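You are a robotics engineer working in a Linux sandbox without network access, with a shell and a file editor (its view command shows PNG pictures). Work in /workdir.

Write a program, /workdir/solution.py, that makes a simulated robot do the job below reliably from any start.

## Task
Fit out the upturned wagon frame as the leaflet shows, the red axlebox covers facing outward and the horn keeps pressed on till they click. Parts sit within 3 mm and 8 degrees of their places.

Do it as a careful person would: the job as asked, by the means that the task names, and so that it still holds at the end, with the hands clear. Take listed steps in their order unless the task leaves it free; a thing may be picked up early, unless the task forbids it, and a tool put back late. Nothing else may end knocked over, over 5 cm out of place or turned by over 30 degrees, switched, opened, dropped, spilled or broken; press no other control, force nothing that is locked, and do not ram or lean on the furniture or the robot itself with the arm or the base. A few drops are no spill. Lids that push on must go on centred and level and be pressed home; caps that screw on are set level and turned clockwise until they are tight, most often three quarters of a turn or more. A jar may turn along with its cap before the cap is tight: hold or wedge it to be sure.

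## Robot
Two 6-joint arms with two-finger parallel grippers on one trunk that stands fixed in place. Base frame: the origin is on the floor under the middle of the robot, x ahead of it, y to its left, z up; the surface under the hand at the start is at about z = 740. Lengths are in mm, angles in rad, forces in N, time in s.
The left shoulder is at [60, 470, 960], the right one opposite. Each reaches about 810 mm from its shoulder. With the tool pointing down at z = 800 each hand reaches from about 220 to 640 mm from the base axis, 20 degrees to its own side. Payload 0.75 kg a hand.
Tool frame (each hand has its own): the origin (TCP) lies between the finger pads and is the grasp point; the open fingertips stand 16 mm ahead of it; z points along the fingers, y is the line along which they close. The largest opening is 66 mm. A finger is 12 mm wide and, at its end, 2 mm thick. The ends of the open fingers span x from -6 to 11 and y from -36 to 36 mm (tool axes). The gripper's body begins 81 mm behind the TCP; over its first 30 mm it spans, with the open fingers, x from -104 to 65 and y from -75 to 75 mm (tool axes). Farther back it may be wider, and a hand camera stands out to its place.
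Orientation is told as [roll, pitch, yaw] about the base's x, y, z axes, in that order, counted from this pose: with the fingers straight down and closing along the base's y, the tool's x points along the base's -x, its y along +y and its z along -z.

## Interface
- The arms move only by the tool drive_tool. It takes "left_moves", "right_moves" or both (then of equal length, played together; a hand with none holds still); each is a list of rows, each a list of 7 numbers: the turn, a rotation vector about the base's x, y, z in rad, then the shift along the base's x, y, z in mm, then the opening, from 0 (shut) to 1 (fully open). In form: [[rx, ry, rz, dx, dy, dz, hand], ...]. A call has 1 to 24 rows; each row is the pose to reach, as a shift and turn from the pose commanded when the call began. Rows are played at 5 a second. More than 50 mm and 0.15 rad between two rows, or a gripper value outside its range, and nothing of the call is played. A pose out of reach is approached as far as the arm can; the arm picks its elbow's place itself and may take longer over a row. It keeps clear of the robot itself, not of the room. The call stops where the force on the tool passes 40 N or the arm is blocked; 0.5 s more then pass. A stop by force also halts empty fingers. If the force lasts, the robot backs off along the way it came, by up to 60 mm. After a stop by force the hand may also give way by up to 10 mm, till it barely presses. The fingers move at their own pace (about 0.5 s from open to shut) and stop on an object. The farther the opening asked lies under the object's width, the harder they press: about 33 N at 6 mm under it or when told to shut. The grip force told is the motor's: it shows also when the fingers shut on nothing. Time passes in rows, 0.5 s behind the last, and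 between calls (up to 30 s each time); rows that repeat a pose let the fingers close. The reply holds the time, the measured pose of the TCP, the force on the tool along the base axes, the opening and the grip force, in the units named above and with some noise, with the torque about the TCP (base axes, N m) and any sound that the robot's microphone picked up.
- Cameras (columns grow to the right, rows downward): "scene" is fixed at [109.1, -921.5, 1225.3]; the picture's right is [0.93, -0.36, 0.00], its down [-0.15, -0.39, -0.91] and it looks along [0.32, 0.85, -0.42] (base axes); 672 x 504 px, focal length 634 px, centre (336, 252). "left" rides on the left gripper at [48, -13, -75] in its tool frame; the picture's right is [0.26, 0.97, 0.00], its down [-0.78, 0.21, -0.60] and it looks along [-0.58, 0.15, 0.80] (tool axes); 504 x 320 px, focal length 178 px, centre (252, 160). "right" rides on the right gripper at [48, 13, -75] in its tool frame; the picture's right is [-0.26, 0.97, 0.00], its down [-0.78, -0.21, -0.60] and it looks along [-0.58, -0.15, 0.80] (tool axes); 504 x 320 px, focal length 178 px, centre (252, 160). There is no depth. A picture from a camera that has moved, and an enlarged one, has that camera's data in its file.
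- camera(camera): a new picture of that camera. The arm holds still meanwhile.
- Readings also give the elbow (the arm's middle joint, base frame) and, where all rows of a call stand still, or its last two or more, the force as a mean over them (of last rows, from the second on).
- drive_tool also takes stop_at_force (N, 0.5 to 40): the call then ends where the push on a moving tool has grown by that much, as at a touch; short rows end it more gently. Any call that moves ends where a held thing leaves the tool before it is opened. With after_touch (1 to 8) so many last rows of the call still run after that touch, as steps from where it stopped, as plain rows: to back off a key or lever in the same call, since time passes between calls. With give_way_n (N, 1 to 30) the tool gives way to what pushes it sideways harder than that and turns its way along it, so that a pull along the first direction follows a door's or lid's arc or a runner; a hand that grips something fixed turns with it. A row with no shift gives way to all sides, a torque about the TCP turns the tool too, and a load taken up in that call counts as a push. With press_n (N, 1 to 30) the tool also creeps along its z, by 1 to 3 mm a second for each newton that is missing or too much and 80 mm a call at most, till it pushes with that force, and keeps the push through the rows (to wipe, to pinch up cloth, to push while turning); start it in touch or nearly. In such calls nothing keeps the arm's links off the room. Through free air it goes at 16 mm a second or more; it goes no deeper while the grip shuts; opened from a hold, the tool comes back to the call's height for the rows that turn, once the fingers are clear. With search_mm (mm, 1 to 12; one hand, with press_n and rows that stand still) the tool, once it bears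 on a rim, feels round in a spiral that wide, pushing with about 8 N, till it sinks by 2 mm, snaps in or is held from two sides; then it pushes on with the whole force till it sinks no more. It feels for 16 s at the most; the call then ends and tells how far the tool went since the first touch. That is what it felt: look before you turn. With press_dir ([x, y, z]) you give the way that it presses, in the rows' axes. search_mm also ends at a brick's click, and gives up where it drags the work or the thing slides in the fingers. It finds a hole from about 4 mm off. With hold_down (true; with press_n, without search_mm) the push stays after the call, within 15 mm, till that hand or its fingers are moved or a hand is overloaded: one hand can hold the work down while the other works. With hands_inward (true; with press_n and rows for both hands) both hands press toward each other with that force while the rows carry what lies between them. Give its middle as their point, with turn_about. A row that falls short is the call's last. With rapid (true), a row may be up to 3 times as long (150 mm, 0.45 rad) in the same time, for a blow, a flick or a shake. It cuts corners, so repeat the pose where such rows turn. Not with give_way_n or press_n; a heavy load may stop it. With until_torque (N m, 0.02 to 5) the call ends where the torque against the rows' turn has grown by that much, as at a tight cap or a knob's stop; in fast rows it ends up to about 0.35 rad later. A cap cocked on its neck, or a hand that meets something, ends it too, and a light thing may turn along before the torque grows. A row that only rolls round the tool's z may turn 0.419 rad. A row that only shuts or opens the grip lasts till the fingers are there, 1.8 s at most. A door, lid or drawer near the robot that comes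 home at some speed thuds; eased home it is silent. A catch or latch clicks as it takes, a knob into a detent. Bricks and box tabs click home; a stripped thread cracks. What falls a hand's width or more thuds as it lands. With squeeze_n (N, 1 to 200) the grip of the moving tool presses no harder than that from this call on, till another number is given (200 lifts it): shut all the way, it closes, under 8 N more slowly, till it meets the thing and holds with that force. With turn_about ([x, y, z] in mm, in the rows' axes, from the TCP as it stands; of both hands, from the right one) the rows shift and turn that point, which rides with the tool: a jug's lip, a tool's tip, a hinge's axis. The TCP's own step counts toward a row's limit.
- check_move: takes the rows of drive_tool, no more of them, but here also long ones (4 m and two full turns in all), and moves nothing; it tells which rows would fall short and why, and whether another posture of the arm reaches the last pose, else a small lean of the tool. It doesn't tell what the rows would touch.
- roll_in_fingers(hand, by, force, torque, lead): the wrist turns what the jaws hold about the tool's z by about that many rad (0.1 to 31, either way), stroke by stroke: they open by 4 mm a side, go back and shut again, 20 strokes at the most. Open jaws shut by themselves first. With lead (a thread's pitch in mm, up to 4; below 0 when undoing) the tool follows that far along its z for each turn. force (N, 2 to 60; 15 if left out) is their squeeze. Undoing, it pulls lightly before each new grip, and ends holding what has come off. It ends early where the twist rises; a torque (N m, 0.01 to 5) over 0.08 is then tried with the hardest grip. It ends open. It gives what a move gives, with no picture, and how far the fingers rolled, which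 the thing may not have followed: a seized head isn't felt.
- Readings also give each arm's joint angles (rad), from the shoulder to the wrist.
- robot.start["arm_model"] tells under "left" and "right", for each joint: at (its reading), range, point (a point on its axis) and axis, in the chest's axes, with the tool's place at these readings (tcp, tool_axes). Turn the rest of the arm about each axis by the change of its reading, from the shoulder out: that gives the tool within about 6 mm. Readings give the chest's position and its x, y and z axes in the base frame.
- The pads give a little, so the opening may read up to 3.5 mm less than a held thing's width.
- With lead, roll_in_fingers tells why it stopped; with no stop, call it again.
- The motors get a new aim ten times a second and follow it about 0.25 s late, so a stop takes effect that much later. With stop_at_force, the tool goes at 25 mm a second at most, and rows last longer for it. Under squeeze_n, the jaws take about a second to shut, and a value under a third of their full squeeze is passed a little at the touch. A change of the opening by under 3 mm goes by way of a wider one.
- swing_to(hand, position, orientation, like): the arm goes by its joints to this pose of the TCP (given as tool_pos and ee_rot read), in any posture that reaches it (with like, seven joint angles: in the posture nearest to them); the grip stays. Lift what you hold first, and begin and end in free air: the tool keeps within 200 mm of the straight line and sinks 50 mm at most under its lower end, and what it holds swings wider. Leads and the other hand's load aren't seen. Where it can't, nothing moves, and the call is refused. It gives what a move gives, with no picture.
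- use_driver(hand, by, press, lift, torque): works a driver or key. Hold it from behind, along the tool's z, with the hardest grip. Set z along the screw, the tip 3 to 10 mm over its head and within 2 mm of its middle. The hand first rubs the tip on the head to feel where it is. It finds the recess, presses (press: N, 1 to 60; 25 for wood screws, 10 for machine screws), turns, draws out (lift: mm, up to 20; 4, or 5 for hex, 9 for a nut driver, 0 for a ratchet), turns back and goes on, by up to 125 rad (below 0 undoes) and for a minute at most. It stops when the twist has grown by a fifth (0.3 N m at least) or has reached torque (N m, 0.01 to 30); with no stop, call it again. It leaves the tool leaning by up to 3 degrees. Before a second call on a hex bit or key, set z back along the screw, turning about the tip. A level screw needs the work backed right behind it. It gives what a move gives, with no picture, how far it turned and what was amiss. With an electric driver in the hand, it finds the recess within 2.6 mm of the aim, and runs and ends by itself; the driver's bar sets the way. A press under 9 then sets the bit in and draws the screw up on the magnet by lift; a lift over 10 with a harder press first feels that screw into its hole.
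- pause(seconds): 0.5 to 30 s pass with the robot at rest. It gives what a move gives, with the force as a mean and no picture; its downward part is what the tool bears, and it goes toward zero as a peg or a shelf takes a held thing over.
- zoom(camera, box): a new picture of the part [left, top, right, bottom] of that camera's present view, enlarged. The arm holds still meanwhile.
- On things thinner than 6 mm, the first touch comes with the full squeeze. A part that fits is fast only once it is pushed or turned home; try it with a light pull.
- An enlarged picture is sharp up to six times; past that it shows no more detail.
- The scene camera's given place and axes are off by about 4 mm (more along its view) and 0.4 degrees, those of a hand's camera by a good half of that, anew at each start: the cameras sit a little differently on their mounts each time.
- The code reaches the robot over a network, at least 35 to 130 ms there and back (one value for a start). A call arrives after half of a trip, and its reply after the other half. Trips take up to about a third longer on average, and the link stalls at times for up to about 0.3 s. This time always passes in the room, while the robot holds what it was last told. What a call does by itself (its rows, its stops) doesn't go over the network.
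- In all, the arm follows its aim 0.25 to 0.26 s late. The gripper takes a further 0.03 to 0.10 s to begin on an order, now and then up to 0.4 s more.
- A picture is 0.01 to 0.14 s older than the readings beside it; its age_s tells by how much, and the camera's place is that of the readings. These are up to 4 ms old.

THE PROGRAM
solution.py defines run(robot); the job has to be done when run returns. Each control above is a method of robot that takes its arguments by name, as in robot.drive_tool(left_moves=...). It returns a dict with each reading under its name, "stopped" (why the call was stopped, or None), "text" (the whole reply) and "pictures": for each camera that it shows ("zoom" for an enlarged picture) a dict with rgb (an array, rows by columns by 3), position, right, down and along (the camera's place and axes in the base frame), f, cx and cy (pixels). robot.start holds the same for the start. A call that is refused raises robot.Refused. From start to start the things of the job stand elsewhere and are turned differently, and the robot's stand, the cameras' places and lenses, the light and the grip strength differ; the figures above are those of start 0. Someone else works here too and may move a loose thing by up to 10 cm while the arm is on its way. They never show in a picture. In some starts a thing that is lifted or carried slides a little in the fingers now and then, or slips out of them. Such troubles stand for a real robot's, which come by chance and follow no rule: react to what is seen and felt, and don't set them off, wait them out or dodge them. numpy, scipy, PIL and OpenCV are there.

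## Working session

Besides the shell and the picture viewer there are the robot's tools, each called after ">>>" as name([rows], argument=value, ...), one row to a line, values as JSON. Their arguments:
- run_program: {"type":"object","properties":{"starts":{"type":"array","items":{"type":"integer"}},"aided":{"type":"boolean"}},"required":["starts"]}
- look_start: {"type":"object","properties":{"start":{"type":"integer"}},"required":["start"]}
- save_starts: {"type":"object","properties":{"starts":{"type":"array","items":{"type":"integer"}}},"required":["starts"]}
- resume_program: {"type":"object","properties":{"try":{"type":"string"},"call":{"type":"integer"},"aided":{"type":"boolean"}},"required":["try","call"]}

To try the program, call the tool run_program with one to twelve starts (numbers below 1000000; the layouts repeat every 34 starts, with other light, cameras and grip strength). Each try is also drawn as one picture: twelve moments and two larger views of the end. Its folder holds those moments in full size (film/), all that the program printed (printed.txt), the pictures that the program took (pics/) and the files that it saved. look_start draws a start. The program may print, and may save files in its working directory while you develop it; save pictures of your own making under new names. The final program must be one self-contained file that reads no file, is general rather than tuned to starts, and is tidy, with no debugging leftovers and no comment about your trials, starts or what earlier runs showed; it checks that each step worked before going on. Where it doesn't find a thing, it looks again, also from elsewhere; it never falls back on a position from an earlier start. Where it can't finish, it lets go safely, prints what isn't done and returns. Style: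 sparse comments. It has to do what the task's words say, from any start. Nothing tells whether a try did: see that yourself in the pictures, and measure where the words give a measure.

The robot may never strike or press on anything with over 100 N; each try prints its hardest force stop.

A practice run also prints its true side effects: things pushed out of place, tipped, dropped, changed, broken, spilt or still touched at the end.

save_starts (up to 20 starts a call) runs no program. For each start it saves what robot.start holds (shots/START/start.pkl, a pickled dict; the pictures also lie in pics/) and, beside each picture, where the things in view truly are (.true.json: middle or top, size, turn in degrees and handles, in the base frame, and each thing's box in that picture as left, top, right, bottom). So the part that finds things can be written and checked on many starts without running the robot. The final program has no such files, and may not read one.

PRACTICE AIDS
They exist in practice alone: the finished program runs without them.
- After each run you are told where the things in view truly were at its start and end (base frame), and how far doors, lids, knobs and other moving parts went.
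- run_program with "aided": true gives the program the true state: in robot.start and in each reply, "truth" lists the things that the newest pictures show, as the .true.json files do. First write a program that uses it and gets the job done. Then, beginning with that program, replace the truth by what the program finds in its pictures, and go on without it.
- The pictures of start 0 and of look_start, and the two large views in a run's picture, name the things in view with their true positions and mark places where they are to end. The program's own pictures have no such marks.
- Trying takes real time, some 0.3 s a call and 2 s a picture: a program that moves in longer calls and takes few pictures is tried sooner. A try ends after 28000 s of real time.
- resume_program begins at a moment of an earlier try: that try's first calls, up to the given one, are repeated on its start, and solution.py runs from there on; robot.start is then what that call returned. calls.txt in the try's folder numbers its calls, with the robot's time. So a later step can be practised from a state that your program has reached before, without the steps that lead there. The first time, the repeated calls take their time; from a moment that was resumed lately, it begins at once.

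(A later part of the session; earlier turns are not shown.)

View /workdir/tmp/a.png

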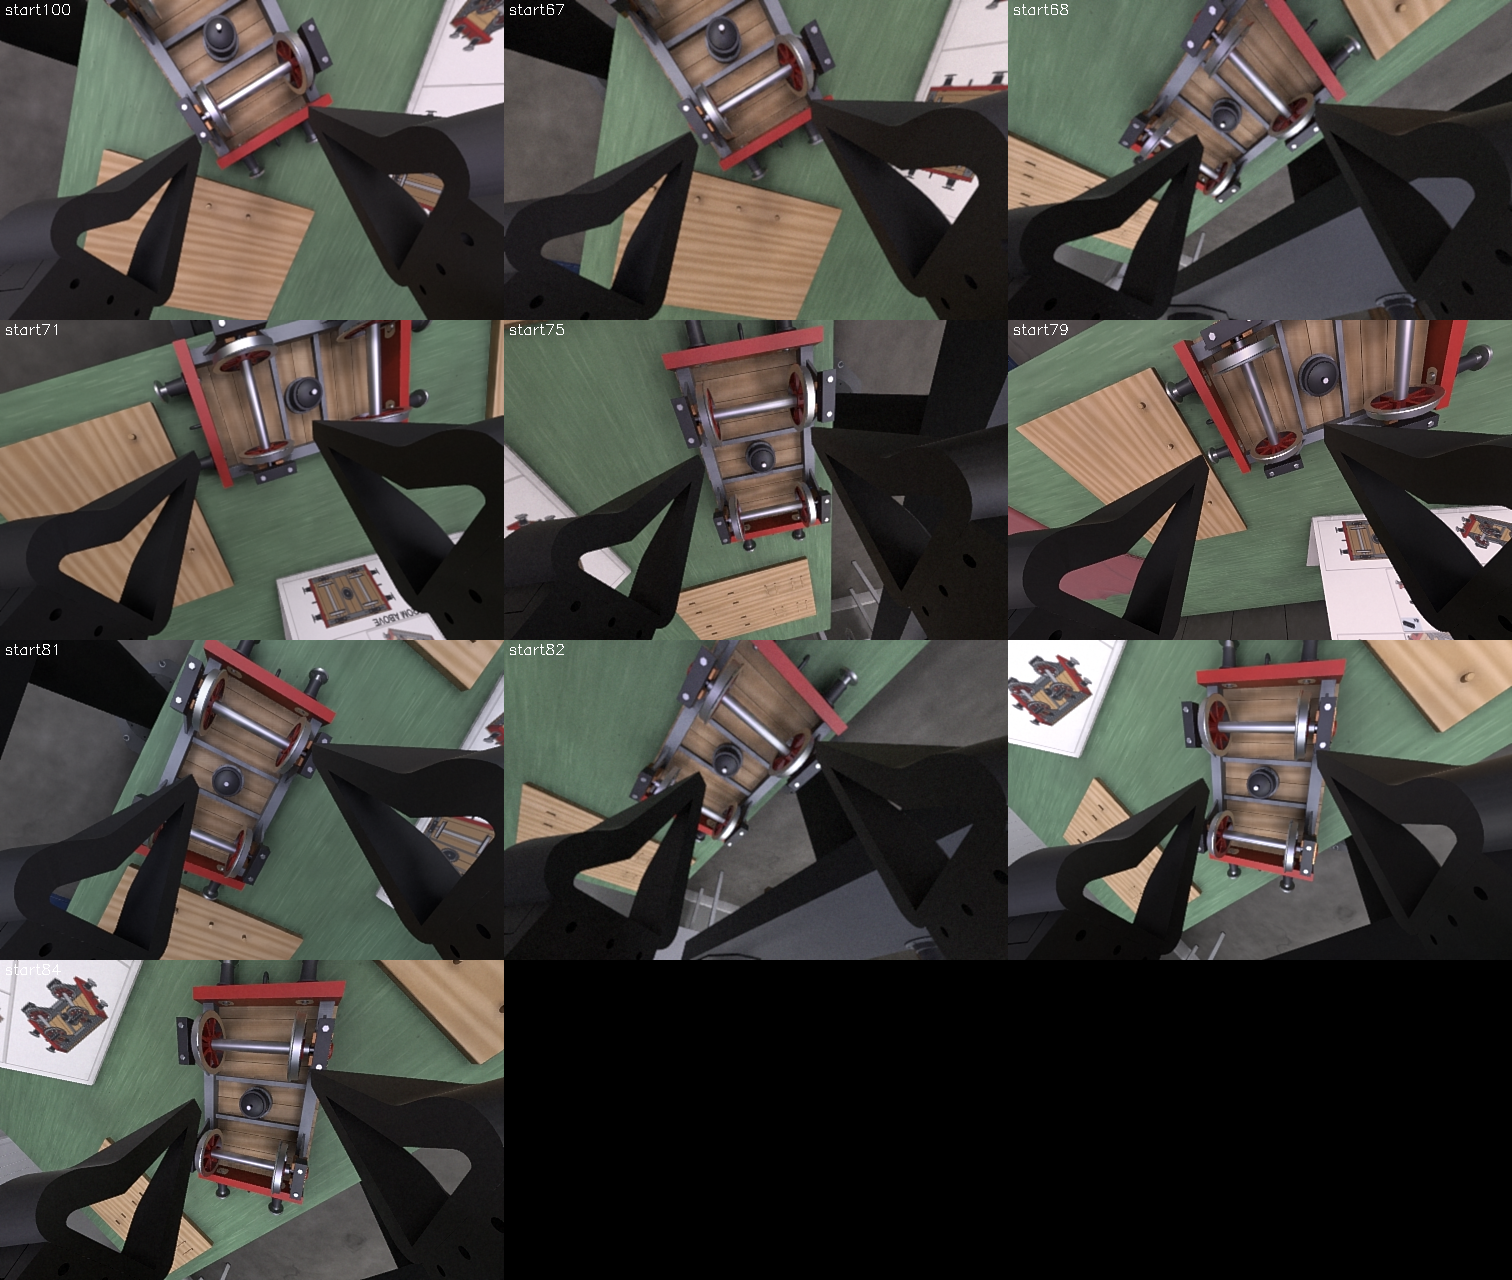

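```bash
cd /workdir && cmp solution.py tmp/final_053.py && echo same && python -c "import ast;ast.parse(open('solution.py').read());print('ok')" && wc -l solution.py && grep -nE "open\(|truth|pickle|imwrite|\.save\(" solution.py; head -20 solution.py
```

```text
same
ok
2493 solution.py
"""Fits out the upturned wagon frame: buffers, brake cylinder, springs, axleboxes, wheelsets and horn keeps.

The arms are calibrated on views of the frame, the parts are found with the hand cameras, and the frame is drawn to where
the arms reach its places. Each part is lined up by sight, pressed home and checked; the keeps' clicks are listened for.
"""

import copy
import itertools
from collections import Counter
from contextlib import suppress
from functools import cache, cached_property, lru_cache

import cv2
import numpy as np
from scipy import ndimage
from scipy.optimize import least_squares, nnls
from scipy.spatial import ConvexHull, cKDTree
from scipy.spatial.transform import Rotation

# ---------------------------------------------------------------- poses
```

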